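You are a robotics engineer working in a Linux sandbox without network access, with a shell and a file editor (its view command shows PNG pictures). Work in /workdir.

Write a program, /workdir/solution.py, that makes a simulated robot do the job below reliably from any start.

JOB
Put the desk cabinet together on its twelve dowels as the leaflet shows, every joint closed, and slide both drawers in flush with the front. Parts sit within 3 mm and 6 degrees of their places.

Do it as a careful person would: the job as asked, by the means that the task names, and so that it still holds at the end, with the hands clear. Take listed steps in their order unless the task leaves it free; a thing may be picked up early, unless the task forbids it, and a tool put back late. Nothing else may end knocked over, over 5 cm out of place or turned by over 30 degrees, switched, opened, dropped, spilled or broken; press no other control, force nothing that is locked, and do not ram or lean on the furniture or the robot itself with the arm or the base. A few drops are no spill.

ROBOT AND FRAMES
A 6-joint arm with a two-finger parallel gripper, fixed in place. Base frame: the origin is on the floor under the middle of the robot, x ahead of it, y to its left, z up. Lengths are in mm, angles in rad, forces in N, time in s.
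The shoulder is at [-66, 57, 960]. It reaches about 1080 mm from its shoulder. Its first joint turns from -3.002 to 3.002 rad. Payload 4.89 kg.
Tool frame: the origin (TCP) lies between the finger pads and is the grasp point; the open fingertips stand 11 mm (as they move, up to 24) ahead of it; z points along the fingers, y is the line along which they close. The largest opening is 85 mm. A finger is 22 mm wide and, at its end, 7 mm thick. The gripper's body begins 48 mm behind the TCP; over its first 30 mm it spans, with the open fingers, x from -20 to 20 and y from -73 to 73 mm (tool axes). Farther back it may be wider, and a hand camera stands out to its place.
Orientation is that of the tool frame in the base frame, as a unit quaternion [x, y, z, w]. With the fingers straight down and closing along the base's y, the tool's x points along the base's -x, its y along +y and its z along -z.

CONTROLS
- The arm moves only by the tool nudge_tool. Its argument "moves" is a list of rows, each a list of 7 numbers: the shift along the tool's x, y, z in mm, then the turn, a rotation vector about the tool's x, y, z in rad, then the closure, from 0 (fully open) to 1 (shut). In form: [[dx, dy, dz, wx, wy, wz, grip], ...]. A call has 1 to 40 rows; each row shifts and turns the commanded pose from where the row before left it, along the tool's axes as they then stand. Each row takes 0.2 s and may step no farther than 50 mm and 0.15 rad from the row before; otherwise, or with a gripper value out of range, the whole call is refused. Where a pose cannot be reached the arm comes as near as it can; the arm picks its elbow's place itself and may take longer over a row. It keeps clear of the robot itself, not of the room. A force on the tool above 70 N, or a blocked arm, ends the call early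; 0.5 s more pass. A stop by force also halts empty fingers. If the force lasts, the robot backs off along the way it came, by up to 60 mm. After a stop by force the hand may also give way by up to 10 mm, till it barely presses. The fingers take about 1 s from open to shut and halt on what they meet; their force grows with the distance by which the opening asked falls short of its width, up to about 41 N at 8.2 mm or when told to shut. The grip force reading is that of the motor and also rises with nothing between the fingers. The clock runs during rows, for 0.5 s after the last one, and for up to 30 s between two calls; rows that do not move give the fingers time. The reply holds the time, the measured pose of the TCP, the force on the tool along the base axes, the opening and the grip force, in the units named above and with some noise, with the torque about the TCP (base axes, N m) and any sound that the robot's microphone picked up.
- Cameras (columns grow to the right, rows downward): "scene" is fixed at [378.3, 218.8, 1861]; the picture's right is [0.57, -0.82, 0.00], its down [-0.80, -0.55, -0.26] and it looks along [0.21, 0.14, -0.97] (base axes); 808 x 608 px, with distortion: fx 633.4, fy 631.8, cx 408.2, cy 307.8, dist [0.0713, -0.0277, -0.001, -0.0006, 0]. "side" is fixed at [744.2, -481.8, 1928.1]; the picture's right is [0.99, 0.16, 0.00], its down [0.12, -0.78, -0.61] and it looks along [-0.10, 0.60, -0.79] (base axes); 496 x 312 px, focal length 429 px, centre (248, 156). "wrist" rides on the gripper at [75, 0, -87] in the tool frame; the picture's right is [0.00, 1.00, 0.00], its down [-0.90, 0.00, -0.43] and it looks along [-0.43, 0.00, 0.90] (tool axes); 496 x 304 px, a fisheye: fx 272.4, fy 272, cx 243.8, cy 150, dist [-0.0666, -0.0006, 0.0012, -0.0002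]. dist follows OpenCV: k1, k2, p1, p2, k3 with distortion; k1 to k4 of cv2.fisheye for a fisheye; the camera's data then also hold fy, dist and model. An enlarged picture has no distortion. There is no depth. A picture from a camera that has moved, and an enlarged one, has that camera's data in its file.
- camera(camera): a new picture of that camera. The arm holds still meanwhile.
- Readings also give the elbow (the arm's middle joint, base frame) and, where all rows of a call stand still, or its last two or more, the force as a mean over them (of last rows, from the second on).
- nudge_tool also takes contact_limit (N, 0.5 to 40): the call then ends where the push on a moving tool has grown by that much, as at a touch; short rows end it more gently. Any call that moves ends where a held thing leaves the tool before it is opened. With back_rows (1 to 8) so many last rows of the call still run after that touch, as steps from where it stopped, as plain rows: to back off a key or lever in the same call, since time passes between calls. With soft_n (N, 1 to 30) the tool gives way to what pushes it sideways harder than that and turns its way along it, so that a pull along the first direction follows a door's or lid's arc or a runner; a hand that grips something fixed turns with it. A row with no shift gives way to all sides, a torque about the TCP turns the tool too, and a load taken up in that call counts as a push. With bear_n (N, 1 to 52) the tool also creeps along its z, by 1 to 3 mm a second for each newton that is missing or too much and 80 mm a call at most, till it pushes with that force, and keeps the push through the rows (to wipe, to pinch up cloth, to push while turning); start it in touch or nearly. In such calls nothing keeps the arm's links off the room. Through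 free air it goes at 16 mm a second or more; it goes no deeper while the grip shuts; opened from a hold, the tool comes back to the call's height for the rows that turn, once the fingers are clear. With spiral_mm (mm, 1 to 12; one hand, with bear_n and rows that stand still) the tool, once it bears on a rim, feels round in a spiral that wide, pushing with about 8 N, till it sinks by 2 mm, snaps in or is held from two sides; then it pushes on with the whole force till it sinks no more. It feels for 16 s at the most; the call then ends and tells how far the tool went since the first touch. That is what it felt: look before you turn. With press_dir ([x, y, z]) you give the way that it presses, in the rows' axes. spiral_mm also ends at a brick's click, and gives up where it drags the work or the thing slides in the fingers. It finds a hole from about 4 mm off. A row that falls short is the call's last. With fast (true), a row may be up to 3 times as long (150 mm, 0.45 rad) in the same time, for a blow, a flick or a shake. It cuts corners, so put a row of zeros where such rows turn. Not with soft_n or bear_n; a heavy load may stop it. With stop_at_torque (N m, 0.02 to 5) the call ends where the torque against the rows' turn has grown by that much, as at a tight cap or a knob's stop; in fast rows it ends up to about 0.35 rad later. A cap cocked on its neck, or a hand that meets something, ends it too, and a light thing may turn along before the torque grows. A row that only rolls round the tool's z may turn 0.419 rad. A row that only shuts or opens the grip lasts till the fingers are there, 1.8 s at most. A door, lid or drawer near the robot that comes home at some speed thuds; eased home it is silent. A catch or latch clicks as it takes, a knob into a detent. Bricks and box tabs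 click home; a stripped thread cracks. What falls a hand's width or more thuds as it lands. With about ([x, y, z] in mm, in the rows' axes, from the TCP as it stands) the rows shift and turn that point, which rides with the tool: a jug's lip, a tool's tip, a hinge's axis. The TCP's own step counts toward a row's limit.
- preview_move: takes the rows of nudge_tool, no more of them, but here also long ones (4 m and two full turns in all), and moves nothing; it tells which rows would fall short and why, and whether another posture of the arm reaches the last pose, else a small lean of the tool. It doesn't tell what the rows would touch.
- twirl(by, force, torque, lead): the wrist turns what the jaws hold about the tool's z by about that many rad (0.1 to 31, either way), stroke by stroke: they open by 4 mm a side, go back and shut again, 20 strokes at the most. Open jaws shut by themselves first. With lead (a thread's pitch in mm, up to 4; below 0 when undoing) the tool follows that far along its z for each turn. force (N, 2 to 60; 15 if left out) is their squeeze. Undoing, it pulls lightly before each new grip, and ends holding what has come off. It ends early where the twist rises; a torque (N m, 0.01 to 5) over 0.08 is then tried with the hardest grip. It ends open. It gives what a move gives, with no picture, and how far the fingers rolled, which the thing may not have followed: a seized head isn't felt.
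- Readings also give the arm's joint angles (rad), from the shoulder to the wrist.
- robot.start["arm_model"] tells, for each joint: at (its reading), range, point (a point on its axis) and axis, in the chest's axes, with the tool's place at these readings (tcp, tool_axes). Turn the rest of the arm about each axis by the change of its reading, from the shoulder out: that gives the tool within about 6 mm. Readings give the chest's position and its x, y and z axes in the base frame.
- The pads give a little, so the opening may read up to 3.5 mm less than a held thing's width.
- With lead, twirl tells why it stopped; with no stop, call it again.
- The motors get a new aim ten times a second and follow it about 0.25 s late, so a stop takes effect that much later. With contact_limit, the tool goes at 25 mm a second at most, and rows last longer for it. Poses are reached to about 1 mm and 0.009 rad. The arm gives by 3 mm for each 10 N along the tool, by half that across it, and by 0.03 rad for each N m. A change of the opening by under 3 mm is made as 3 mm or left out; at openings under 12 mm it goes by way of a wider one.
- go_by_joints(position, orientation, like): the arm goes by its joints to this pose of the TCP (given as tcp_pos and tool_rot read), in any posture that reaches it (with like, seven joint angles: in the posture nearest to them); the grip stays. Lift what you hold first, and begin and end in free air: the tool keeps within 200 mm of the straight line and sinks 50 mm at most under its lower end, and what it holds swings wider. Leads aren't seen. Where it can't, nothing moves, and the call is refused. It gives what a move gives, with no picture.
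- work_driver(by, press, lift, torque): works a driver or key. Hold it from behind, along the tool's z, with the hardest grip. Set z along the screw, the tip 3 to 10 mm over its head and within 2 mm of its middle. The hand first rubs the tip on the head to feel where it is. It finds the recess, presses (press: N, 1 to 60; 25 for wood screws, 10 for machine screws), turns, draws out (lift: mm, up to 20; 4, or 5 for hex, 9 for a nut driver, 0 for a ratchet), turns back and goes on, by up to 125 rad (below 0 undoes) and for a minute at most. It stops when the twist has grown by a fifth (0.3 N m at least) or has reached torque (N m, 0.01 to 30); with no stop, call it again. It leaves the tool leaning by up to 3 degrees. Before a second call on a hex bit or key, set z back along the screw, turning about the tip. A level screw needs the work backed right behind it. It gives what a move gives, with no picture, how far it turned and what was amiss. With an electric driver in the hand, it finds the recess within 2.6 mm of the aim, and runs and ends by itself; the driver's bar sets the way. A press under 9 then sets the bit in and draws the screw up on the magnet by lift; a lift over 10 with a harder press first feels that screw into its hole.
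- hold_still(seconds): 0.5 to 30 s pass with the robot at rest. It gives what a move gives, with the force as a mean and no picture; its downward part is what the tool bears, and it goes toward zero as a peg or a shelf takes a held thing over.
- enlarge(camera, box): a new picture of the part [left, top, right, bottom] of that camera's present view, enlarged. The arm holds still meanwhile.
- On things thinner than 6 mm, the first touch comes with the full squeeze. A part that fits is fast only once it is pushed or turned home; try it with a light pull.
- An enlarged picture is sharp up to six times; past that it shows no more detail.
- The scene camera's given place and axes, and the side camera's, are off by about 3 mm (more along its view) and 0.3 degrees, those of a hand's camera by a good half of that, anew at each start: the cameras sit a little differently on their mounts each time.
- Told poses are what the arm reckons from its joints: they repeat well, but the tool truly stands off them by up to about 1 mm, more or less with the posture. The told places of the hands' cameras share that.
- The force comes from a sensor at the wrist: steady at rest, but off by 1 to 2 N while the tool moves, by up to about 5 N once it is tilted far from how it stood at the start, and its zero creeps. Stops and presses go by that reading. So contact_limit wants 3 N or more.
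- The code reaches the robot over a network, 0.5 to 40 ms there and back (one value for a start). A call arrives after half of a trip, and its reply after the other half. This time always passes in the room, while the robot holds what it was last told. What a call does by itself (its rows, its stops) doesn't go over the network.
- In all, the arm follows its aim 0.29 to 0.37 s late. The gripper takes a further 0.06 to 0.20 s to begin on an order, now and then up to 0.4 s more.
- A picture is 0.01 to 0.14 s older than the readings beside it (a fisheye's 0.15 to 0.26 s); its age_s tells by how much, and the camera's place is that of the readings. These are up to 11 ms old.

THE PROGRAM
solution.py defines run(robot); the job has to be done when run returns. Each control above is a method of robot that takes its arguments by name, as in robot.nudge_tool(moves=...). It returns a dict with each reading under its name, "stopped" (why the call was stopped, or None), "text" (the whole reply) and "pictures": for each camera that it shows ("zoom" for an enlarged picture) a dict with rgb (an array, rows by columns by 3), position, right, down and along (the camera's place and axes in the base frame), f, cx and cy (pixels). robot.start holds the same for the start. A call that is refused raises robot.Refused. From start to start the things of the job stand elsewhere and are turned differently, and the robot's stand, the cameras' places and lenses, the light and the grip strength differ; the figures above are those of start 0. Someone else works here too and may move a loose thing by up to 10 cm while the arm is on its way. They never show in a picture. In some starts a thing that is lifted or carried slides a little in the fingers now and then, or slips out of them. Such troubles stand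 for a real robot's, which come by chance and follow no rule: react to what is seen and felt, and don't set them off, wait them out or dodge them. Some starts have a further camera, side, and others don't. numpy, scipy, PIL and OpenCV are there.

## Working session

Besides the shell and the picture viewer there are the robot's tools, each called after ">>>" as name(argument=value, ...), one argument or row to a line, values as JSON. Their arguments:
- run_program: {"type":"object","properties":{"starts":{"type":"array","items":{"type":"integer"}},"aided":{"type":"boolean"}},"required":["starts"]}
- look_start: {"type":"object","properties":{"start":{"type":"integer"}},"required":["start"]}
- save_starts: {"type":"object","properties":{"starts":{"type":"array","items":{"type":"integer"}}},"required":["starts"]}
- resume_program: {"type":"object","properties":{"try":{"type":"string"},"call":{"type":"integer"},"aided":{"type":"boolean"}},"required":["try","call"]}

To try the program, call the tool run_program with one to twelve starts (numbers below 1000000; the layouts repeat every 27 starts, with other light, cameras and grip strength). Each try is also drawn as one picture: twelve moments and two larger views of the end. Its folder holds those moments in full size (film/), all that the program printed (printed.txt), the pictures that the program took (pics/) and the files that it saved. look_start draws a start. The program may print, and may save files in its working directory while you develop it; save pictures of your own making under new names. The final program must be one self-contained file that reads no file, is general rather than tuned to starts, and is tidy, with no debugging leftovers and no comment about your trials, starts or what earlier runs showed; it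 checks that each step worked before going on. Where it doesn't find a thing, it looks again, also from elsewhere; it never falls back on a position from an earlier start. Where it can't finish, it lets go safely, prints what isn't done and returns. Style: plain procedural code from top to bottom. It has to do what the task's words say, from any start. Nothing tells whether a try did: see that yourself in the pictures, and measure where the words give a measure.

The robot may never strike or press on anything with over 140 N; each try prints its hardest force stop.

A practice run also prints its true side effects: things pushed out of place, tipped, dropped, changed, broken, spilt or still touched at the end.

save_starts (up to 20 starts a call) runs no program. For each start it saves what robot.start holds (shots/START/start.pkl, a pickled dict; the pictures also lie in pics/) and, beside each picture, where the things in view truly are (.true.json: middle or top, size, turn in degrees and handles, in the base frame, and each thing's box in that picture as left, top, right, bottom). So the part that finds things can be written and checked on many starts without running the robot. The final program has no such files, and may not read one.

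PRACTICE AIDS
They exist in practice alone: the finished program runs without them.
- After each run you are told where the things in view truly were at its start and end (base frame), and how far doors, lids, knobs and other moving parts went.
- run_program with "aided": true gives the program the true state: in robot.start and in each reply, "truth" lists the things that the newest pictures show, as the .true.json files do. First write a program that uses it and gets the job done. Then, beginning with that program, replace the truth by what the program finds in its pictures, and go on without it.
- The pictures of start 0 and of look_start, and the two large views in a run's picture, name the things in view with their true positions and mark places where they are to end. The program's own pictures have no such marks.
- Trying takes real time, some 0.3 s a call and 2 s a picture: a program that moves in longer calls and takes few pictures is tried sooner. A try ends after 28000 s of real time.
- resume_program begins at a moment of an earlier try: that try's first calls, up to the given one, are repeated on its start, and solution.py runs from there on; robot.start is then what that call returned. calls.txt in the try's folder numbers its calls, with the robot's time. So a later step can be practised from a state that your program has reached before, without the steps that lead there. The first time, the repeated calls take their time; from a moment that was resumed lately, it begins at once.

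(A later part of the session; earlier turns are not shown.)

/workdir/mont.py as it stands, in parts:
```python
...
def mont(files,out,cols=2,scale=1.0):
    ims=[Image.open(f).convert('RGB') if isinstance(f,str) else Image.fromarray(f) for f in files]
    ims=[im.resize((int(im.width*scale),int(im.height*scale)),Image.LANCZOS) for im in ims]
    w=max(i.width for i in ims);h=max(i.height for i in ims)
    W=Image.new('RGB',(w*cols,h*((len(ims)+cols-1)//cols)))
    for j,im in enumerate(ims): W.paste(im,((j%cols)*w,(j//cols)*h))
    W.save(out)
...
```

>>> run_program(
  starts=[2024,2013,2003,2012,2004,2009,2018,1998,2014,2021],
)

```text
start 2024: the program ran to its end; ended at 1038 s after 598 calls; force stops 0; side effects: none; picture: runs/058_start2024/film.png
truly, at the start (base frame, mm): cabinet base middle [694.0, 452.0, 750.0], turned -50.0 degrees; beech dowel middle [340.0, 614.0, 762.0], turned -48.0 degrees; beech dowel middle [366.0, 584.0, 762.0], turned -48.0 degrees; beech dowel middle [393.0, 554.0, 762.0], turned -48.0 degrees; beech dowel middle [420.0, 524.0, 762.0], turned -48.0 degrees; beech dowel middle [370.0, 640.0, 762.0], turned -48.0 degrees; beech dowel middle [396.0, 610.0, 762.0], turned -48.0 degrees; beech dowel middle [423.0, 581.0, 762.0], turned -48.0 degrees; beech dowel middle [449.0, 551.0, 762.0], turned -48.0 degrees; beech dowel middle [399.0, 667.0, 762.0], turned -48.0 degrees; beech dowel middle [426.0, 637.0, 762.0], turned -48.0 degrees; beech dowel middle [453.0, 607.0, 762.0], turned -48.0 degrees; beech dowel middle [479.0, 577.0, 762.0], turned -48.0 degrees; cabinet upright middle [575.0, 361.0, 770.0], turned 9.0 degrees; cabinet upright middle [735.0, 262.0, 770.0], turned 129.0 degrees; cabinet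 upright middle [956.0, 77.0, 770.0], turned -35.0 degrees
truly, at the end (base frame, mm): cabinet base middle [693.0, 453.0, 750.0], turned -49.0 degrees; cabinet upright middle [692.0, 454.0, 791.0], turned -50.0 degrees; cabinet upright middle [622.0, 536.0, 791.0], turned -49.0 degrees; cabinet upright middle [762.0, 372.0, 791.0], turned -49.0 degrees; thin back panel middle [699.0, 531.0, 786.0], turned -49.0 degrees; yellow drawer middle [642.0, 483.0, 790.0], turned -50.0 degrees; thin back panel middle [771.0, 450.0, 786.0], turned -49.0 degrees; teal drawer middle [713.0, 400.0, 790.0], turned -49.0 degrees; cabinet top middle [692.0, 454.0, 843.0], turned 130.0 degrees; dowel block middle [410.0, 596.0, 749.0], turned -48.0 degrees
outer upright: the upright 3 slipped in the fingers
The cabinet is together and both drawers are in.

start 2013: the program ran to its end; ended at 1330 s after 719 calls; force stops 0; side effects: none; picture: runs/058_start2013/film.png
truly, at the start (base frame, mm): cabinet base middle [674.0, 468.0, 750.0], turned 46.0 degrees; beech dowel middle [486.0, 633.0, 762.0], turned -31.0 degrees; beech dowel middle [521.0, 613.0, 762.0], turned -31.0 degrees; beech dowel middle [555.0, 592.0, 762.0], turned -31.0 degrees; beech dowel middle [589.0, 572.0, 762.0], turned -31.0 degrees; beech dowel middle [507.0, 667.0, 762.0], turned -31.0 degrees; beech dowel middle [541.0, 647.0, 762.0], turned -31.0 degrees; beech dowel middle [575.0, 627.0, 762.0], turned -31.0 degrees; beech dowel middle [610.0, 606.0, 762.0], turned -31.0 degrees; beech dowel middle [527.0, 702.0, 762.0], turned -31.0 degrees; beech dowel middle [561.0, 681.0, 762.0], turned -31.0 degrees; beech dowel middle [596.0, 661.0, 762.0], turned -31.0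 degrees; beech dowel middle [630.0, 641.0, 762.0], turned -31.0 degrees; cabinet upright middle [1072.0, 15.0, 770.0], turned 140.0 degrees; cabinet upright middle [748.0, 285.0, 770.0], turned 87.0 degrees; cabinet upright middle [935.0, 57.0, 770.0], turned 45.0 degrees
truly, at the end (base frame, mm): cabinet base middle [671.0, 465.0, 750.0], turned 47.0 degrees; beech dowel middle [626.0, 358.0, 764.0], turned -35.0 degrees; beech dowel middle [568.0, 413.0, 764.0], turned -44.0 degrees; beech dowel middle [700.0, 437.0, 764.0], turned -34.0 degrees; beech dowel middle [641.0, 492.0, 764.0], turned -36.0 degrees; beech dowel middle [774.0, 516.0, 764.0], turned -43.0 degrees; beech dowel middle [716.0, 571.0, 764.0], turned -43.0 degrees; beech dowel middle [626.0, 358.0, 817.0], turned -44.0 degrees; beech dowel middle [568.0, 413.0, 817.0], turned -44.0 degrees; beech dowel middle [699.0, 437.0, 817.0], turned -44.0 degrees; beech dowel middle [641.0, 492.0, 817.0], turned -44.0 degrees; beech dowel middle [774.0, 516.0, 817.0], turned -43.0 degrees; beech dowel middle [715.0, 571.0, 817.0], turned -43.0 degrees; cabinet upright middle [744.0, 543.0, 791.0], turned 47.0 degrees; cabinet upright middle [670.0, 464.0, 791.0], turned 46.0 degrees; cabinet upright middle [597.0, 386.0, 791.0], turned 47.0 degrees
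The cabinet is together and both drawers are in.

start 2003: the program ran to its end; ended at 1302 s after 701 calls; force stops 1, the hardest at 155 N; side effects: none; picture: runs/058_start2003/film.png
truly, at the start (base frame, mm): cabinet base middle [744.0, 427.0, 750.0], turned 135.0 degrees; beech dowel middle [413.0, 525.0, 762.0], turned -47.0 degrees; beech dowel middle [440.0, 495.0, 762.0], turned -47.0 degrees; beech dowel middle [467.0, 466.0, 762.0], turned -47.0 degrees; beech dowel middle [494.0, 436.0, 762.0], turned -47.0 degrees; beech dowel middle [442.0, 552.0, 762.0], turned -47.0 degrees; beech dowel middle [469.0, 522.0, 762.0], turned -47.0 degrees; beech dowel middle [497.0, 493.0, 762.0], turned -47.0 degrees; beech dowel middle [524.0, 463.0, 762.0], turned -47.0 degrees; beech dowel middle [472.0, 579.0, 762.0], turned -47.0 degrees; beech dowel middle [499.0, 549.0, 762.0], turned -47.0 degrees; beech dowel middle [526.0, 520.0, 762.0], turned -47.0 degrees; beech dowel middle [553.0, 491.0, 762.0], turned -47.0 degrees; cabinet upright middle [931.0, -66.0, 770.0], turned -126.0 degrees; cabinet upright middle [834.0, 236.0, 770.0], turned 126.0 degrees; cabinet upright middle [831.0, 133.0, 770.0], turned -40.0 degrees
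truly, at the end (base frame, mm): cabinet base middle [657.0, 328.0, 750.0], turned 136.0 degrees; beech dowel middle [823.0, 140.0, 745.0], turned -65.0 degrees; cabinet upright middle [580.0, 404.0, 791.0], turned -45.0 degrees; cabinet upright middle [734.0, 252.0, 791.0], turned 136.0 degrees; cabinet upright middle [657.0, 327.0, 791.0], turned -45.0 degrees; thin back panel middle [657.0, 251.0, 786.0], turned -44.0 degrees; yellow drawer middle [709.0, 303.0, 790.0], turned 136.0 degrees; thin back panel middle [580.0, 327.0, 786.0], turned -45.0 degrees; teal drawer middle [632.0, 380.0, 790.0], turned 135.0 degrees; cabinet top middle [657.0, 327.0, 843.0], turned 135.0 degrees
top: the arm stopped in row 3: the force on the tool passed its limit at 155 N (the readings are from after the stop); the commanded pose is now the measured one
The cabinet is together and both drawers are in.

start 2012: the program ran to its end; ended at 1086 s after 595 calls; force stops 0; side effects: none; picture: runs/058_start2012/film.png
truly, at the start (base frame, mm): cabinet base middle [636.0, 402.0, 750.0], turned 162.0 degrees; beech dowel middle [312.0, 493.0, 762.0], turned -17.0 degrees; beech dowel middle [350.0, 481.0, 762.0], turned -17.0 degrees; beech dowel middle [389.0, 470.0, 762.0], turned -17.0 degrees; beech dowel middle [427.0, 458.0, 762.0], turned -17.0 degrees; beech dowel middle [324.0, 531.0, 762.0], turned -17.0 degrees; beech dowel middle [362.0, 520.0, 762.0], turned -17.0 degrees; beech dowel middle [400.0, 508.0, 762.0], turned -17.0 degrees; beech dowel middle [439.0, 497.0, 762.0], turned -17.0 degrees; beech dowel middle [335.0, 570.0, 762.0], turned -17.0 degrees; beech dowel middle [373.0, 558.0, 762.0], turned -17.0 degrees; beech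 dowel middle [412.0, 547.0, 762.0], turned -17.0 degrees; beech dowel middle [450.0, 535.0, 762.0], turned -17.0 degrees; cabinet upright middle [693.0, 178.0, 770.0], turned -31.0 degrees; cabinet upright middle [913.0, 274.0, 770.0], turned -42.0 degrees; cabinet upright middle [755.0, 142.0, 770.0], turned -36.0 degrees
truly, at the end (base frame, mm): cabinet base middle [593.0, 372.0, 750.0], turned 154.0 degrees; cabinet upright middle [593.0, 371.0, 791.0], turned -26.0 degrees; cabinet upright middle [495.0, 418.0, 791.0], turned -25.0 degrees; cabinet upright middle [690.0, 324.0, 791.0], turned -25.0 degrees; thin back panel middle [521.0, 345.0, 786.0], turned -26.0 degrees; yellow drawer middle [650.0, 365.0, 790.0], turned 154.0 degrees; thin back panel middle [616.0, 297.0, 786.0], turned -26.0 degrees; teal drawer middle [552.0, 412.0, 790.0], turned 154.0 degrees; cabinet top middle [592.0, 371.0, 843.0], turned -26.0 degrees; dowel block middle [381.0, 514.0, 749.0], turned -17.0 degrees
back panel: the back panel 2 slipped in the fingers
The cabinet is together and both drawers are in.

start 2004: the program ran to its end; ended at 1197 s after 638 calls; force stops 0; side effects: none; picture: runs/058_start2004/film.png
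truly, at the start (base frame, mm): cabinet base middle [758.0, 505.0, 750.0], turned 130.0 degrees; beech dowel middle [453.0, 454.0, 762.0], turned -35.0 degrees; beech dowel middle [486.0, 431.0, 762.0], turned -35.0 degrees; beech dowel middle [519.0, 409.0, 762.0], turned -35.0 degrees; beech dowel middle [552.0, 386.0, 762.0], turned -35.0 degrees; beech dowel middle [476.0, 487.0, 762.0], turned -35.0 degrees; beech dowel middle [509.0, 464.0, 762.0], turned -35.0 degrees; beech dowel middle [542.0, 442.0, 762.0], turned -35.0 degrees; beech dowel middle [574.0, 419.0, 762.0], turned -35.0 degrees; beech dowel middle [499.0, 520.0, 762.0], turned -35.0 degrees; beech dowel middle [531.0, 497.0, 762.0], turned -35.0 degrees; beech dowel middle [564.0, 474.0, 762.0], turned -35.0 degrees; beech dowel middle [597.0, 452.0, 762.0], turned -35.0 degrees; cabinet upright middle [685.0, 351.0, 770.0], turned -124.0 degrees; cabinet upright middle [677.0, 234.0, 770.0], turned 27.0 degrees; cabinet upright middle [819.0, 219.0, 770.0], turned -162.0 degrees
truly, at the end (base frame, mm): cabinet base middle [699.0, 368.0, 750.0], turned 54.0 degrees; cabinet upright middle [636.0, 280.0, 791.0], turned -126.0 degrees; cabinet upright middle [698.0, 368.0, 791.0], turned 54.0 degrees; cabinet upright middle [762.0, 455.0, 791.0], turned -126.0 degrees; thin back panel middle [623.0, 356.0, 786.0], turned 54.0 degrees; yellow drawer middle [682.0, 313.0, 790.0], turned 54.0 degrees; thin back panel middle [686.0, 444.0, 786.0], turned 54.0 degrees; teal drawer middle [746.0, 401.0, 790.0], turned 54.0 degrees; cabinet top middle [698.0, 368.0, 843.0], turned 54.0 degrees
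top: the top is not where it was seen
top: the top slipped in the fingers
The cabinet is together and both drawers are in.

start 2009: the program ran to its end; ended at 994 s after 560 calls; force stops 0; side effects: none; picture: runs/058_start2009/film.png
truly, at the start (base frame, mm): cabinet base middle [641.0, 354.0, 750.0], turned 64.0 degrees; beech dowel middle [316.0, 454.0, 762.0], turned -31.0 degrees; beech dowel middle [351.0, 434.0, 762.0], turned -31.0 degrees; beech dowel middle [385.0, 414.0, 762.0], turned -31.0 degrees; beech dowel middle [419.0, 393.0, 762.0], turned -31.0 degrees; beech dowel middle [336.0, 489.0, 762.0], turned -31.0 degrees; beech dowel middle [371.0, 468.0, 762.0], turned -31.0 degrees; beech dowel middle [405.0, 448.0, 762.0], turned -31.0 degrees; beech dowel middle [440.0, 428.0, 762.0], turned -31.0 degrees; beech dowel middle [357.0, 523.0, 762.0], turned -31.0 degrees; beech dowel middle [391.0, 503.0, 762.0], turned -31.0 degrees; beech dowel middle [426.0, 482.0, 762.0], turned -31.0 degrees; beech dowel middle [460.0, 462.0, 762.0], turned -31.0 degrees; cabinet upright middle [704.0, 145.0, 770.0], turned 3.0 degrees; cabinet upright middle [761.0, 51.0, 770.0], turned -45.0 degrees; cabinet upright middle [837.0, -81.0, 770.0], turned 74.0 degrees
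truly, at the end (base frame, mm): cabinet base middle [641.0, 354.0, 750.0], turned 64.0 degrees; cabinet upright middle [640.0, 354.0, 791.0], turned -117.0 degrees; cabinet upright middle [593.0, 257.0, 791.0], turned -116.0 degrees; cabinet upright middle [688.0, 452.0, 791.0], turned 64.0 degrees; thin back panel middle [568.0, 329.0, 786.0], turned 64.0 degrees; yellow drawer middle [634.0, 296.0, 790.0], turned 64.0 degrees; thin back panel middle [617.0, 426.0, 786.0], turned 64.0 degrees; teal drawer middle [681.0, 395.0, 790.0], turned 64.0 degrees; cabinet top middle [640.0, 354.0, 843.0], turned -116.0 degrees; dowel block middle [388.0, 458.0, 749.0], turned -31.0 degrees
back panel: the back panel 1 slipped in the fingers
The cabinet is together and both drawers are in.

start 2018: the program ran to its end; ended at 1130 s after 589 calls; force stops 0; side effects: none; picture: runs/058_start2018/film.png
truly, at the start (base frame, mm): cabinet base middle [703.0, 467.0, 750.0], turned 134.0 degrees; beech dowel middle [382.0, 604.0, 762.0], turned -71.0 degrees; beech dowel middle [396.0, 566.0, 762.0], turned -71.0 degrees; beech dowel middle [409.0, 529.0, 762.0], turned -71.0 degrees; beech dowel middle [422.0, 491.0, 762.0], turned -71.0 degrees; beech dowel middle [420.0, 617.0, 762.0], turned -71.0 degrees; beech dowel middle [433.0, 580.0, 762.0], turned -71.0 degrees; beech dowel middle [447.0, 542.0, 762.0], turned -71.0 degrees; beech dowel middle [460.0, 504.0, 762.0], turned -71.0 degrees; beech dowel middle [458.0, 631.0, 762.0], turned -71.0 degrees; beech dowel middle [471.0, 593.0, 762.0], turned -71.0 degrees; beech dowel middle [484.0, 555.0, 762.0], turned -71.0 degrees; beech dowel middle [498.0, 517.0, 762.0], turned -71.0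 degrees; cabinet upright middle [730.0, 151.0, 770.0], turned -153.0 degrees; cabinet upright middle [870.0, 130.0, 770.0], turned -31.0 degrees; cabinet upright middle [558.0, 421.0, 770.0], turned 58.0 degrees
truly, at the end (base frame, mm): cabinet base middle [616.0, 361.0, 750.0], turned 135.0 degrees; cabinet upright middle [693.0, 285.0, 791.0], turned -44.0 degrees; cabinet upright middle [540.0, 438.0, 791.0], turned -45.0 degrees; cabinet upright middle [616.0, 361.0, 791.0], turned 135.0 degrees; thin back panel middle [616.0, 283.0, 786.0], turned -45.0 degrees; yellow drawer middle [668.0, 335.0, 790.0], turned 135.0 degrees; thin back panel middle [537.0, 358.0, 786.0], turned -45.0 degrees; teal drawer middle [591.0, 412.0, 790.0], turned 135.0 degrees; cabinet top middle [617.0, 361.0, 843.0], turned 135.0 degrees
outer upright: the upright 1 slipped in the fingers
The cabinet is together and both drawers are in.

start 1998: the program ran to its end; ended at 1298 s after 728 calls; force stops 0; side effects: none; picture: runs/058_start1998/film.png
truly, at the start (base frame, mm): cabinet base middle [684.0, 550.0, 750.0], turned 41.0 degrees; beech dowel middle [372.0, 603.0, 762.0], turned -57.0 degrees; beech dowel middle [394.0, 570.0, 762.0], turned -57.0 degrees; beech dowel middle [416.0, 536.0, 762.0], turned -57.0 degrees; beech dowel middle [438.0, 503.0, 762.0], turned -57.0 degrees; beech dowel middle [405.0, 625.0, 762.0], turned -57.0 degrees; beech dowel middle [427.0, 592.0, 762.0], turned -57.0 degrees; beech dowel middle [449.0, 558.0, 762.0], turned -57.0 degrees; beech dowel middle [471.0, 525.0, 762.0], turned -57.0 degrees; beech dowel middle [439.0, 647.0, 762.0], turned -57.0 degrees; beech dowel middle [461.0, 614.0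, 762.0], turned -57.0 degrees; beech dowel middle [483.0, 580.0, 762.0], turned -57.0 degrees; beech dowel middle [505.0, 547.0, 762.0], turned -57.0 degrees; cabinet upright middle [775.0, 267.0, 770.0], turned -30.0 degrees; cabinet upright middle [579.0, 408.0, 770.0], turned 61.0 degrees; cabinet upright middle [1025.0, 124.0, 770.0], turned 132.0 degrees
truly, at the end (base frame, mm): cabinet base middle [641.0, 495.0, 750.0], turned 49.0 degrees; cabinet upright middle [570.0, 412.0, 791.0], turned -131.0 degrees; cabinet upright middle [640.0, 495.0, 791.0], turned 50.0 degrees; cabinet upright middle [711.0, 577.0, 791.0], turned 50.0 degrees; thin back panel middle [563.0, 489.0, 786.0], turned 49.0 degrees; yellow drawer middle [619.0, 440.0, 790.0], turned 49.0 degrees; thin back panel middle [634.0, 571.0, 786.0], turned 49.0 degrees; teal drawer middle [690.0, 523.0, 790.0], turned 49.0 degrees; cabinet top middle [640.0, 495.0, 843.0], turned -131.0 degrees
check the drawers: the drawers do not stay flush
check the drawers: the drawers do not stay flush
The cabinet is together and both drawers are in.

start 2014: the program ran to its end; ended at 864 s after 497 calls; force stops 0; side effects: none; picture: runs/058_start2014/film.png
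truly, at the start (base frame, mm): cabinet base middle [718.0, 448.0, 750.0], turned -49.0 degrees; beech dowel middle [349.0, 585.0, 762.0], turned -53.0 degrees; beech dowel middle [373.0, 553.0, 762.0], turned -53.0 degrees; beech dowel middle [397.0, 521.0, 762.0], turned -53.0 degrees; beech dowel middle [421.0, 490.0, 762.0], turned -53.0 degrees; beech dowel middle [381.0, 609.0, 762.0], turned -53.0 degrees; beech dowel middle [405.0, 578.0, 762.0], turned -53.0 degrees; beech dowel middle [429.0, 546.0, 762.0], turned -53.0 degrees; beech dowel middle [453.0, 514.0, 762.0], turned -53.0 degrees; beech dowel middle [413.0, 634.0, 762.0], turned -53.0 degrees; beech dowel middle [437.0, 602.0, 762.0], turned -53.0 degrees; beech dowel middle [461.0, 570.0, 762.0], turned -53.0 degrees; beech dowel middle [485.0, 538.0, 762.0], turned -53.0 degrees; cabinet upright middle [608.0, 341.0, 770.0], turned 83.0 degrees; cabinet upright middle [723.0, 180.0, 770.0], turned -158.0 degrees; cabinet upright middle [826.0, 124.0, 770.0], turned -44.0 degrees
truly, at the end (base frame, mm): cabinet base middle [718.0, 447.0, 750.0], turned -48.0 degrees; cabinet upright middle [717.0, 448.0, 791.0], turned 132.0 degrees; cabinet upright middle [646.0, 528.0, 791.0], turned -47.0 degrees; cabinet upright middle [790.0, 367.0, 791.0], turned -48.0 degrees; thin back panel middle [723.0, 524.0, 786.0], turned -48.0 degrees; yellow drawer middle [668.0, 475.0, 790.0], turned -48.0 degrees; thin back panel middle [793.0, 443.0, 786.0], turned -48.0 degrees; teal drawer middle [740.0, 394.0, 790.0], turned -48.0 degrees; cabinet top middle [718.0, 448.0, 843.0], turned 132.0 degrees; dowel block middle [417.0, 562.0, 749.0], turned -53.0 degrees
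The cabinet is together and both drawers are in.

start 2021: the program ran to its end; ended at 1255 s after 707 calls; force stops 0; side effects: none; picture: runs/058_start2021/film.png
truly, at the start (base frame, mm): cabinet base middle [616.0, 368.0, 750.0], turned -28.0 degrees; beech dowel middle [327.0, 482.0, 762.0], turned -24.0 degrees; beech dowel middle [363.0, 466.0, 762.0], turned -24.0 degrees; beech dowel middle [400.0, 450.0, 762.0], turned -24.0 degrees; beech dowel middle [436.0, 433.0, 762.0], turned -24.0 degrees; beech dowel middle [343.0, 519.0, 762.0], turned -24.0 degrees; beech dowel middle [380.0, 502.0, 762.0], turned -24.0 degrees; beech dowel middle [416.0, 486.0, 762.0], turned -24.0 degrees; beech dowel middle [452.0, 470.0, 762.0], turned -24.0 degrees; beech dowel middle [359.0, 555.0, 762.0], turned -24.0 degrees; beech dowel middle [396.0, 539.0, 762.0], turned -24.0 degrees; beech dowel middle [432.0, 523.0, 762.0], turned -24.0 degrees; beech dowel middle [469.0, 506.0, 762.0], turned -24.0 degrees; cabinet upright middle [769.0, 200.0, 770.0], turned -126.0 degrees; cabinet upright middle [840.0, -20.0, 770.0], turned 43.0 degrees; cabinet upright middle [682.0, 130.0, 770.0], turned -175.0 degrees
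truly, at the end (base frame, mm): cabinet base middle [616.0, 368.0, 750.0], turned -28.0 degrees; cabinet upright middle [521.0, 420.0, 791.0], turned -28.0 degrees; cabinet upright middle [711.0, 318.0, 791.0], turned 152.0 degrees; cabinet upright middle [616.0, 368.0, 791.0], turned 152.0 degrees; thin back panel middle [595.0, 443.0, 786.0], turned -28.0 degrees; yellow drawer middle [562.0, 381.0, 790.0], turned -28.0 degrees; thin back panel middle [689.0, 391.0, 786.0], turned -28.0 degrees; teal drawer middle [995.0, 228.0, 769.0], turned -10.0 degrees; cabinet top middle [616.0, 369.0, 843.0], turned -28.0 degrees; dowel block middle [398.0, 494.0, 749.0], turned -24.0 degrees
drawer: the yellow drawer does not stay flush
drawer: the yellow drawer does not stay flush
drawer: the yellow drawer does not stay flush
drawer: the yellow drawer does not stay flush
drawer: the yellow drawer does not stay flush
drawer: 42 is not a number from 0.5 to 40
drawer: 48 is not a number from 0.5 to 40
Not done: drawer, drawer, put the rack back, check the drawers, clear the hand
```

```bash
cd /workdir; ls runs/058_start2003 runs/058_start2003/film; ls runs/058_start2003/pics | wc -l; cat runs/058_start2003/printed.txt; head -5 runs/058_start2003/calls.txt; grep -n "hold_still" runs/058_start2003/calls.txt; ls runs/058_start2003/pics | tail -120 | head -100 | grep png | tr '\n' ' '
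```

```text
runs/058_start2003:
calls.txt
film
film.png
pics
printed.txt
solution.py

runs/058_start2003/film:
00_0s.png
01_56s.png
02_91s.png
03_146s.png
04_207s.png
05_326s.png
06_431s.png
07_633s.png
08_758s.png
09_951s.png
10_1101s.png
11_1302s.png
218
top: the arm stopped in row 3: the force on the tool passed its limit at 155 N (the readings are from after the stop); the commanded pose is now the measured one
The cabinet is together and both drawers are in.
1 3.3 s nudge_tool
2 4.1 s go_by_joints
3 5.5 s nudge_tool
4 5.5 s camera
5 9.6 s enlarge
553:553 990.5 s hold_still
302_zoom.png 303_zoom.png 321_zoom.png 328_zoom.png 329_zoom.png 346_zoom.png 352_zoom.png 353_zoom.png 366_zoom.png 372_zoom.png 373_zoom.png 386_zoom.png 392_zoom.png 393_zoom.png 406_zoom.png 412_zoom.png 413_zoom.png 439_zoom.png 446_zoom.png 447_zoom.png 459_zoom.png 467_zoom.png 468_zoom.png 490_zoom.png 495_zoom.png 496_zoom.png 518_zoom.png 523_zoom.png 524_zoom.png 528_zoom.png 533_zoom.png 534_zoom.png 558_zoom.png 612_scene.png 624_zoom.png 626_zoom.png 629_scene.png 631_zoom.png 633_zoom.png 639_zoom.png 647_zoom.png 653_zoom.png 668_zoom.png 673_zoom.png 678_zoom.png 683_zoom.png 688_zoom.png 694_zoom.png 696_zoom.png 699_scene.png 
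```

View /workdir/runs/058_start2003/film.png

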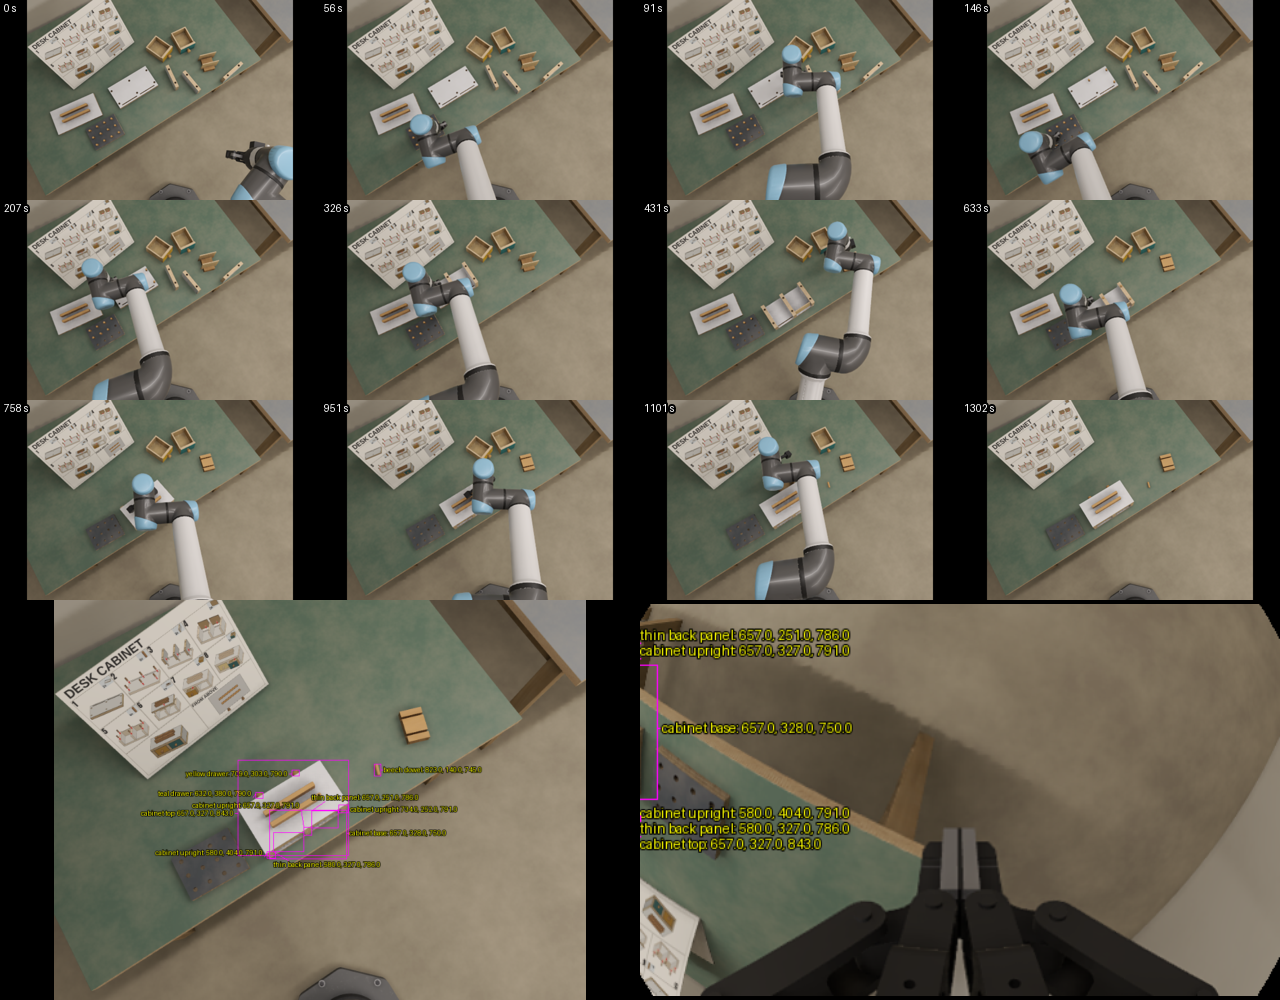

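View /workdir/runs/058_start2021/film.png

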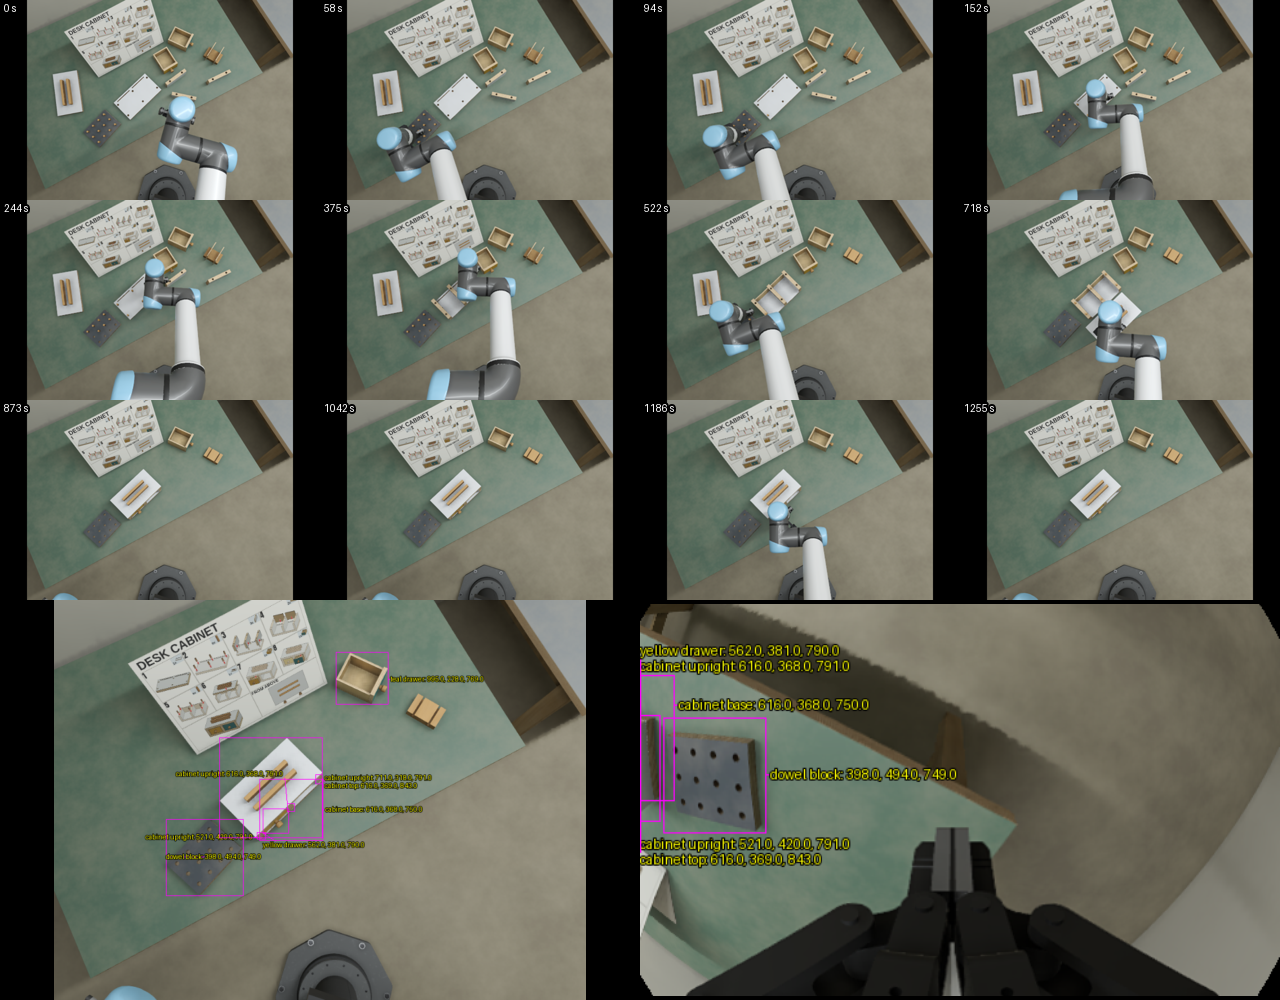

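```bash
cd /workdir; cat mont.py; sed -n '436,612p' runs/058_start2003/calls.txt | awk '{printf "%s:%s%s ", $1,$2,($4=="nudge_tool"?"":"("substr($4,1,4)")")}'; python3 -c "
from mont import mont
mont(['runs/058_start2003/pics/%d_zoom.png'%k for k in (467,468,495,496,523,524,533,534,558)],'pics/a.png',3,0.9)"; ls runs/058_start2021/pics | grep png | tail -75 | tr '\n' ' '
```

```text
import sys
from PIL import Image
def mont(files,out,cols=2,scale=1.0):
    ims=[Image.open(f).convert('RGB') if isinstance(f,str) else Image.fromarray(f) for f in files]
    ims=[im.resize((int(im.width*scale),int(im.height*scale)),Image.LANCZOS) for im in ims]
    w=max(i.width for i in ims);h=max(i.height for i in ims)
    W=Image.new('RGB',(w*cols,h*((len(ims)+cols-1)//cols)))
    for j,im in enumerate(ims): W.paste(im,((j%cols)*w,(j//cols)*h))
    W.save(out)
if __name__=='__main__':
    mont(sys.argv[4:],sys.argv[1],int(sys.argv[2]),float(sys.argv[3]))
436:765.5 437:767.5 438:769.2 439:770.2 440:770.2(enla) 441:771.9 442:774.1 443:775.1(go_b) 444:776.6 445:776.6(enla) 446:776.7(enla) 447:779.3 448:781.9 449:783.9 450:785.7 451:787.1 452:788.0 453:794.9 454:796.0 455:798.0 456:799.9 457:800.7 458:817.9 459:819.0 460:821.0 461:822.8 462:823.7 463:825.7 464:827.7 465:829.1 466:830.1 467:830.1(enla) 468:832.1 469:834.1 470:835.0(go_b) 471:836.4 472:836.4(enla) 473:836.5(enla) 474:839.2 475:841.3 476:841.3(enla) 477:842.6 478:844.8 479:845.7(go_b) 480:847.1 481:847.1(enla) 482:847.2(enla) 483:849.9 484:852.5 485:854.5 486:856.3 487:858.1 488:859.9 489:860.7 490:878.0 491:879.1 492:881.1 493:883.1 494:884.4 495:885.2 496:902.2 497:903.3 498:905.3 499:907.3 500:908.1 501:910.1 502:912.2 503:913.8 504:914.8 505:914.8(enla) 506:916.3 507:917.3 508:919.1 509:920.1(go_b) 510:921.1 511:922.9 512:924.9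 513:926.9 514:928.9 515:930.1 516:931.3 517:932.1 518:934.6 519:935.4(go_b) 520:936.4 521:939.2 522:941.2 523:943.0 524:944.0 525:944.8 526:947.3 527:948.1(go_b) 528:949.1 529:951.2 530:953.2 531:955.3 532:956.9 533:958.1 534:959.4 535:960.2 536:962.7 537:963.5(go_b) 538:964.5 539:967.6 540:969.7 541:971.7 542:972.9 543:974.1 544:974.9 545:977.4 546:978.2(go_b) 547:979.2 548:981.4 549:983.4 550:985.4 551:987.2 552:988.5 553:990.5(hold) 554:992.5 555:998.8 556:999.7(go_b) 557:1001.1 558:1001.1(came) 559:1007.4 560:1010.5 561:1011.4 562:1013.8 563:1014.6(go_b) 564:1015.6 565:1018.7 566:1019.5 567:1022.8 568:1023.6(go_b) 569:1025.0 570:1025.0(enla) 571:1032.9 572:1032.9(enla) 573:1042.9 574:1045.2 575:1045.2(came) 576:1054.2 577:1054.2(enla) 578:1061.4 579:1061.4(enla) 580:1062.5 581:1064.3 582:1065.9 583:1067.1 584:1070.4 585:1070.4(enla) 586:1071.3 587:1073.6 588:1075.0 589:1076.0 590:1078.3 591:1079.2(go_b) 592:1080.8 593:1080.8(enla) 594:1081.8 595:1083.7 596:1085.3 597:1086.5 598:1093.6 599:1093.6(enla) 600:1095.0 601:1097.0 602:1098.8 603:1101.2 604:1105.3 605:1108.7 606:1110.0 607:1111.4 608:1112.4 609:1121.5 610:1122.7 611:1123.5(go_b) 612:1124.9 309_zoom.png 315_zoom.png 316_zoom.png 341_zoom.png 347_zoom.png 348_zoom.png 362_zoom.png 376_zoom.png 383_zoom.png 384_zoom.png 400_zoom.png 406_zoom.png 407_zoom.png 420_zoom.png 426_zoom.png 427_zoom.png 439_zoom.png 446_zoom.png 447_zoom.png 459_zoom.png 466_zoom.png 467_zoom.png 484_zoom.png 486_zoom.png 489_zoom.png 495_zoom.png 508_zoom.png 514_zoom.png 519_zoom.png 524_zoom.png 529_zoom.png 534_zoom.png 540_zoom.png 545_zoom.png 554_scene.png 556_zoom.png 561_zoom.png 566_zoom.png 571_zoom.png 576_zoom.png 582_zoom.png 587_zoom.png 592_zoom.png 601_scene.png 603_zoom.png 608_zoom.png 613_zoom.png 618_zoom.png 623_zoom.png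 628_zoom.png 634_zoom.png 639_zoom.png 648_scene.png 650_zoom.png 655_zoom.png 660_zoom.png 665_zoom.png 670_zoom.png 675_zoom.png 681_zoom.png 686_zoom.png 695_scene.png 697_zoom.png 702_zoom.png 707_zoom.png 712_zoom.png 717_zoom.png 722_zoom.png 727_zoom.png 733_zoom.png 742_scene.png 744_zoom.png 751_scene.png 753_zoom.png 760_scene.png 
```

View /workdir/pics/a.png

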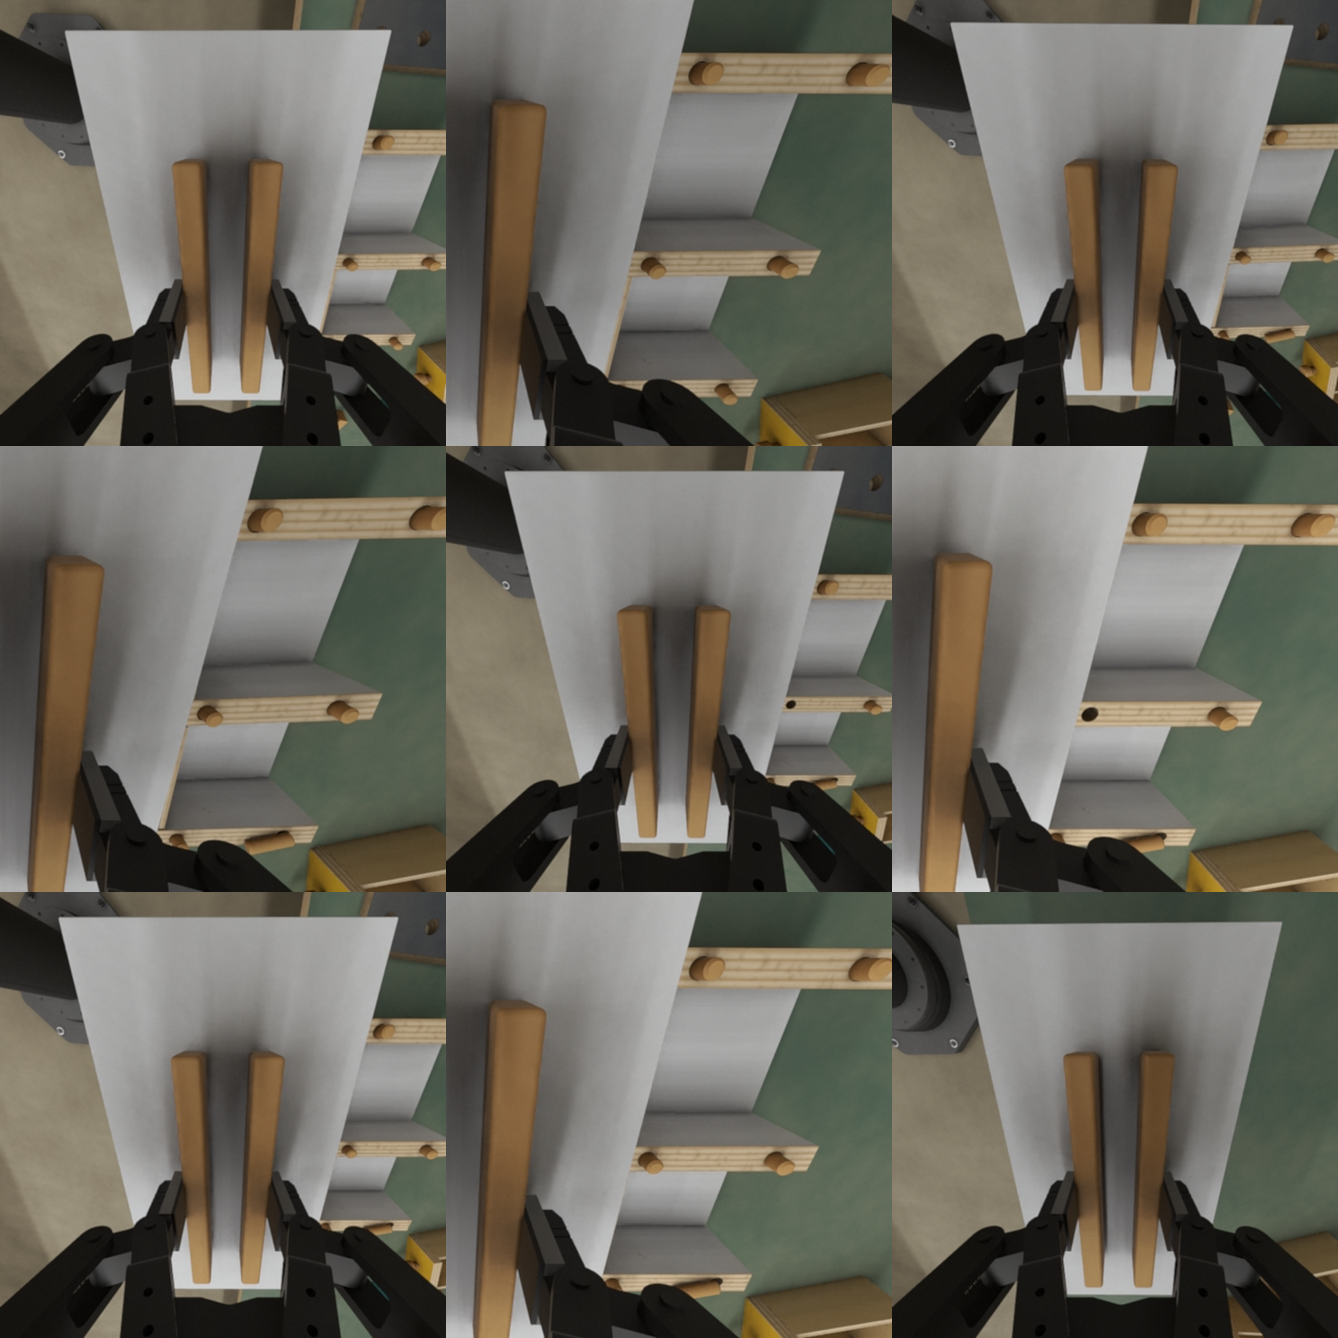

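```bash
cd /workdir; for f in runs/0[2-5]*/log.txt; do echo -n "$(echo $f | cut -d/ -f2): "; sed -n '/=== step [0-9]* top/,/=== step [0-9]* drawer/p' $f | grep "lowered\|pressed\|retreat\|spiral\|touch \|!!!!" | sed 's/\[[0-9]*\] *//; s/mv {.bear.*/SPIRAL/; s/lowered/L/; s/pressed/P/; s/\[.*\]//' | tr '\n' ' ' | cut -c1-170; echo; done | grep -v ": $"; python3 -c "
from mont import mont
mont(['runs/058_start2021/pics/%d_zoom.png'%k for k in (508,514,519,524,529,534,540,545,556)],'pics/a.png',3,0.9)"
```

```text
020_start0: L -0.3  touch 0.28 P 0.28 touch 0.28 P 0.28 

020_start3: L 11.3  SPIRAL L -0.3  touch -0.41 P -0.41 touch -0.41 P -0.41 

021_start1: L 9.4  touch -0.51 P -0.61 touch -0.51 P -0.51 

022_start2: L -0.2  touch 0.2 P 0.1 touch 0.2 P 0.2 

022_start3: L -0.1  touch -0.38 P -0.38 touch -0.38 P -0.38 

022_start5: L 11.5  SPIRAL L -0.5  touch 0.17 P 0.17 touch 0.17 P 0.17 

022_start6: L 10.1  touch 7.16 P 0.26 touch 0.26 P 0.26 

023_start0: !!!! top: the top is not where it was seen !!!! top: the top slipped in the fingers L -0.5  touch 0.18 P 0.18 touch 0.18 P 0.18 

023_start10: L -0.0  touch 0.35 P 0.35 touch 0.45 P 0.45 

023_start11: L 9.4  touch 0.2 P 0.2 touch 0.4 P 0.4 

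023_start12: L -0.2  touch 0.02 P 0.02 touch 0.12 P 0.12 

023_start4: L 0.2  touch 0.58 P 0.58 touch 0.58 P 0.58 

023_start7: L -0.2  touch 0.4 P 0.2 touch 0.1 P 0.1 

023_start8: L -0.1  touch 0.17 P 0.17 touch 0.07 P -0.03 

023_start9: L 11.4  SPIRAL L -0.2  touch -0.05 P -0.15 touch -0.55 P -0.55 

027_start13: L 11.2  P -0.08 P -0.18 

030_start30: L -0.7  P -0.31 P -0.41 

030_start34: L -0.3  P 0.35 P 0.55 

030_start39: !!!! TEST drop top at  !!!! top: the top slipped in the fingers L -0.5  touch 0.82 P 0.72 touch 0.62 P 0.62 

032_start33: L 9.9  P -0.24 P -0.14 

034_start27: L -0.6  P 0.04 P -0.26 

034_start28: L 1.4  P -0.33 P -0.33 

034_start29: L -0.2  P -0.2 P -0.3 

034_start31: !!!! top: the top slipped in the fingers L 4.1  P -0.11 P -0.01 

034_start35: L -0.2  P 0.13 P 0.23 

034_start37: L 10.2  P 0.41 P 0.31 

034_start38: L -0.0  P 0.04 P -0.06 

034_start40: L 0.1  touch 0.68 P 0.78 touch 0.68 P 0.68 

038_start54: L -0.4  touch 0.67 P 0.67 P 0.37 

038_start56: L -0.0  touch 0.73 P 0.73 touch 0.73 P 0.73 

038_start57: L -0.2  touch 0.68 P 0.68 P 0.38 

038_start59: L 5.8  P -0.06 P -0.06 

038_start60: L 0.8  P 0.14 P -0.26 

038_start63: L 11.1  touch 1.28 P 1.18 touch 10.28 P 7.18 touch 1.18 P 1.08 touch 10.58 P 7.18 touch 1.28 P 1.28 touch 9.28 P 7.28 !!!! top: the top stands 7.3 mm proud !!!! top: the 

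038_start64: L 0.0  P 0.05 P 0.15 

038_start65: L -0.4  P 0.15 P -0.05 

038_start67: L 10.5  P 0.34 P 0.04 

038_start85: L 5.1  P 0.24 P 0.04 

039_start63: !!!! TEST top off by  L 12.1  SPIRAL L 6.9  SPIRAL L 7.5  touch 12.06 P 11.86 touch 1.86 P 1.76 touch 12.16 P 11.66 touch 1.46 P 1.46 touch 12.06 P 11.66 touch 1.36 P 1.4

039_start65: !!!! TEST top off by  L 11.4  SPIRAL L -0.4  P 0.12 P 0.02 !!!! TEST top off by  L 9.5  P 0.02 P 0.12 !!!! TEST top off by  L 11.4  SPIRAL L -0.4  P 0.02 P 0.02 !!!! TEST

040_start117: L 0.2  touch 0.79 P 0.79 P 0.39 

040_start55: L 11.4  P 0.13 P 0.23 

040_start58: L 10.6  P 0.43 touch 0.63 P 0.63 

040_start62: L -0.1  P 0.36 P 0.36 

040_start86: L 11.6  SPIRAL L -0.6  P -0.0 P -0.0 

040_start88: L 0.1  P 0.56 P 0.56 

040_start90: L 6.0  P 0.19 P -0.01 

040_start92: L 11.7  SPIRAL L -0.0  P 0.05 P 0.25 

040_start93: !!!! top: the top slipped in the fingers L -0.0  P 0.33 P 0.23 

040_start94: L -0.8  P 0.26 P 0.26 

043_start15: L 11.2  P 0.29 P 0.19 

043_start20: L -0.5  P -0.49 P -0.49 

044_start15: !!!! top: no way was found to take the top !!!! top: no way was found to take the top !!!! top: the arm stopped in row 2: the held thing left the tool; the commanded pose

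047_start15: L 11.1  P 0.29 P 0.29 

049_start24: L 10.3  P -0.01 P -0.11 

049_start25: L 9.7  P 0.11 P -0.09 

049_start531: L 10.1  P 0.46 P 0.26 

057_start26: L 4.9  SPIRAL L 2.8  SPIRAL L 1.8  P 0.28 P 0.18 

057_start53: L -0.4  P 0.34 P 0.24 
```

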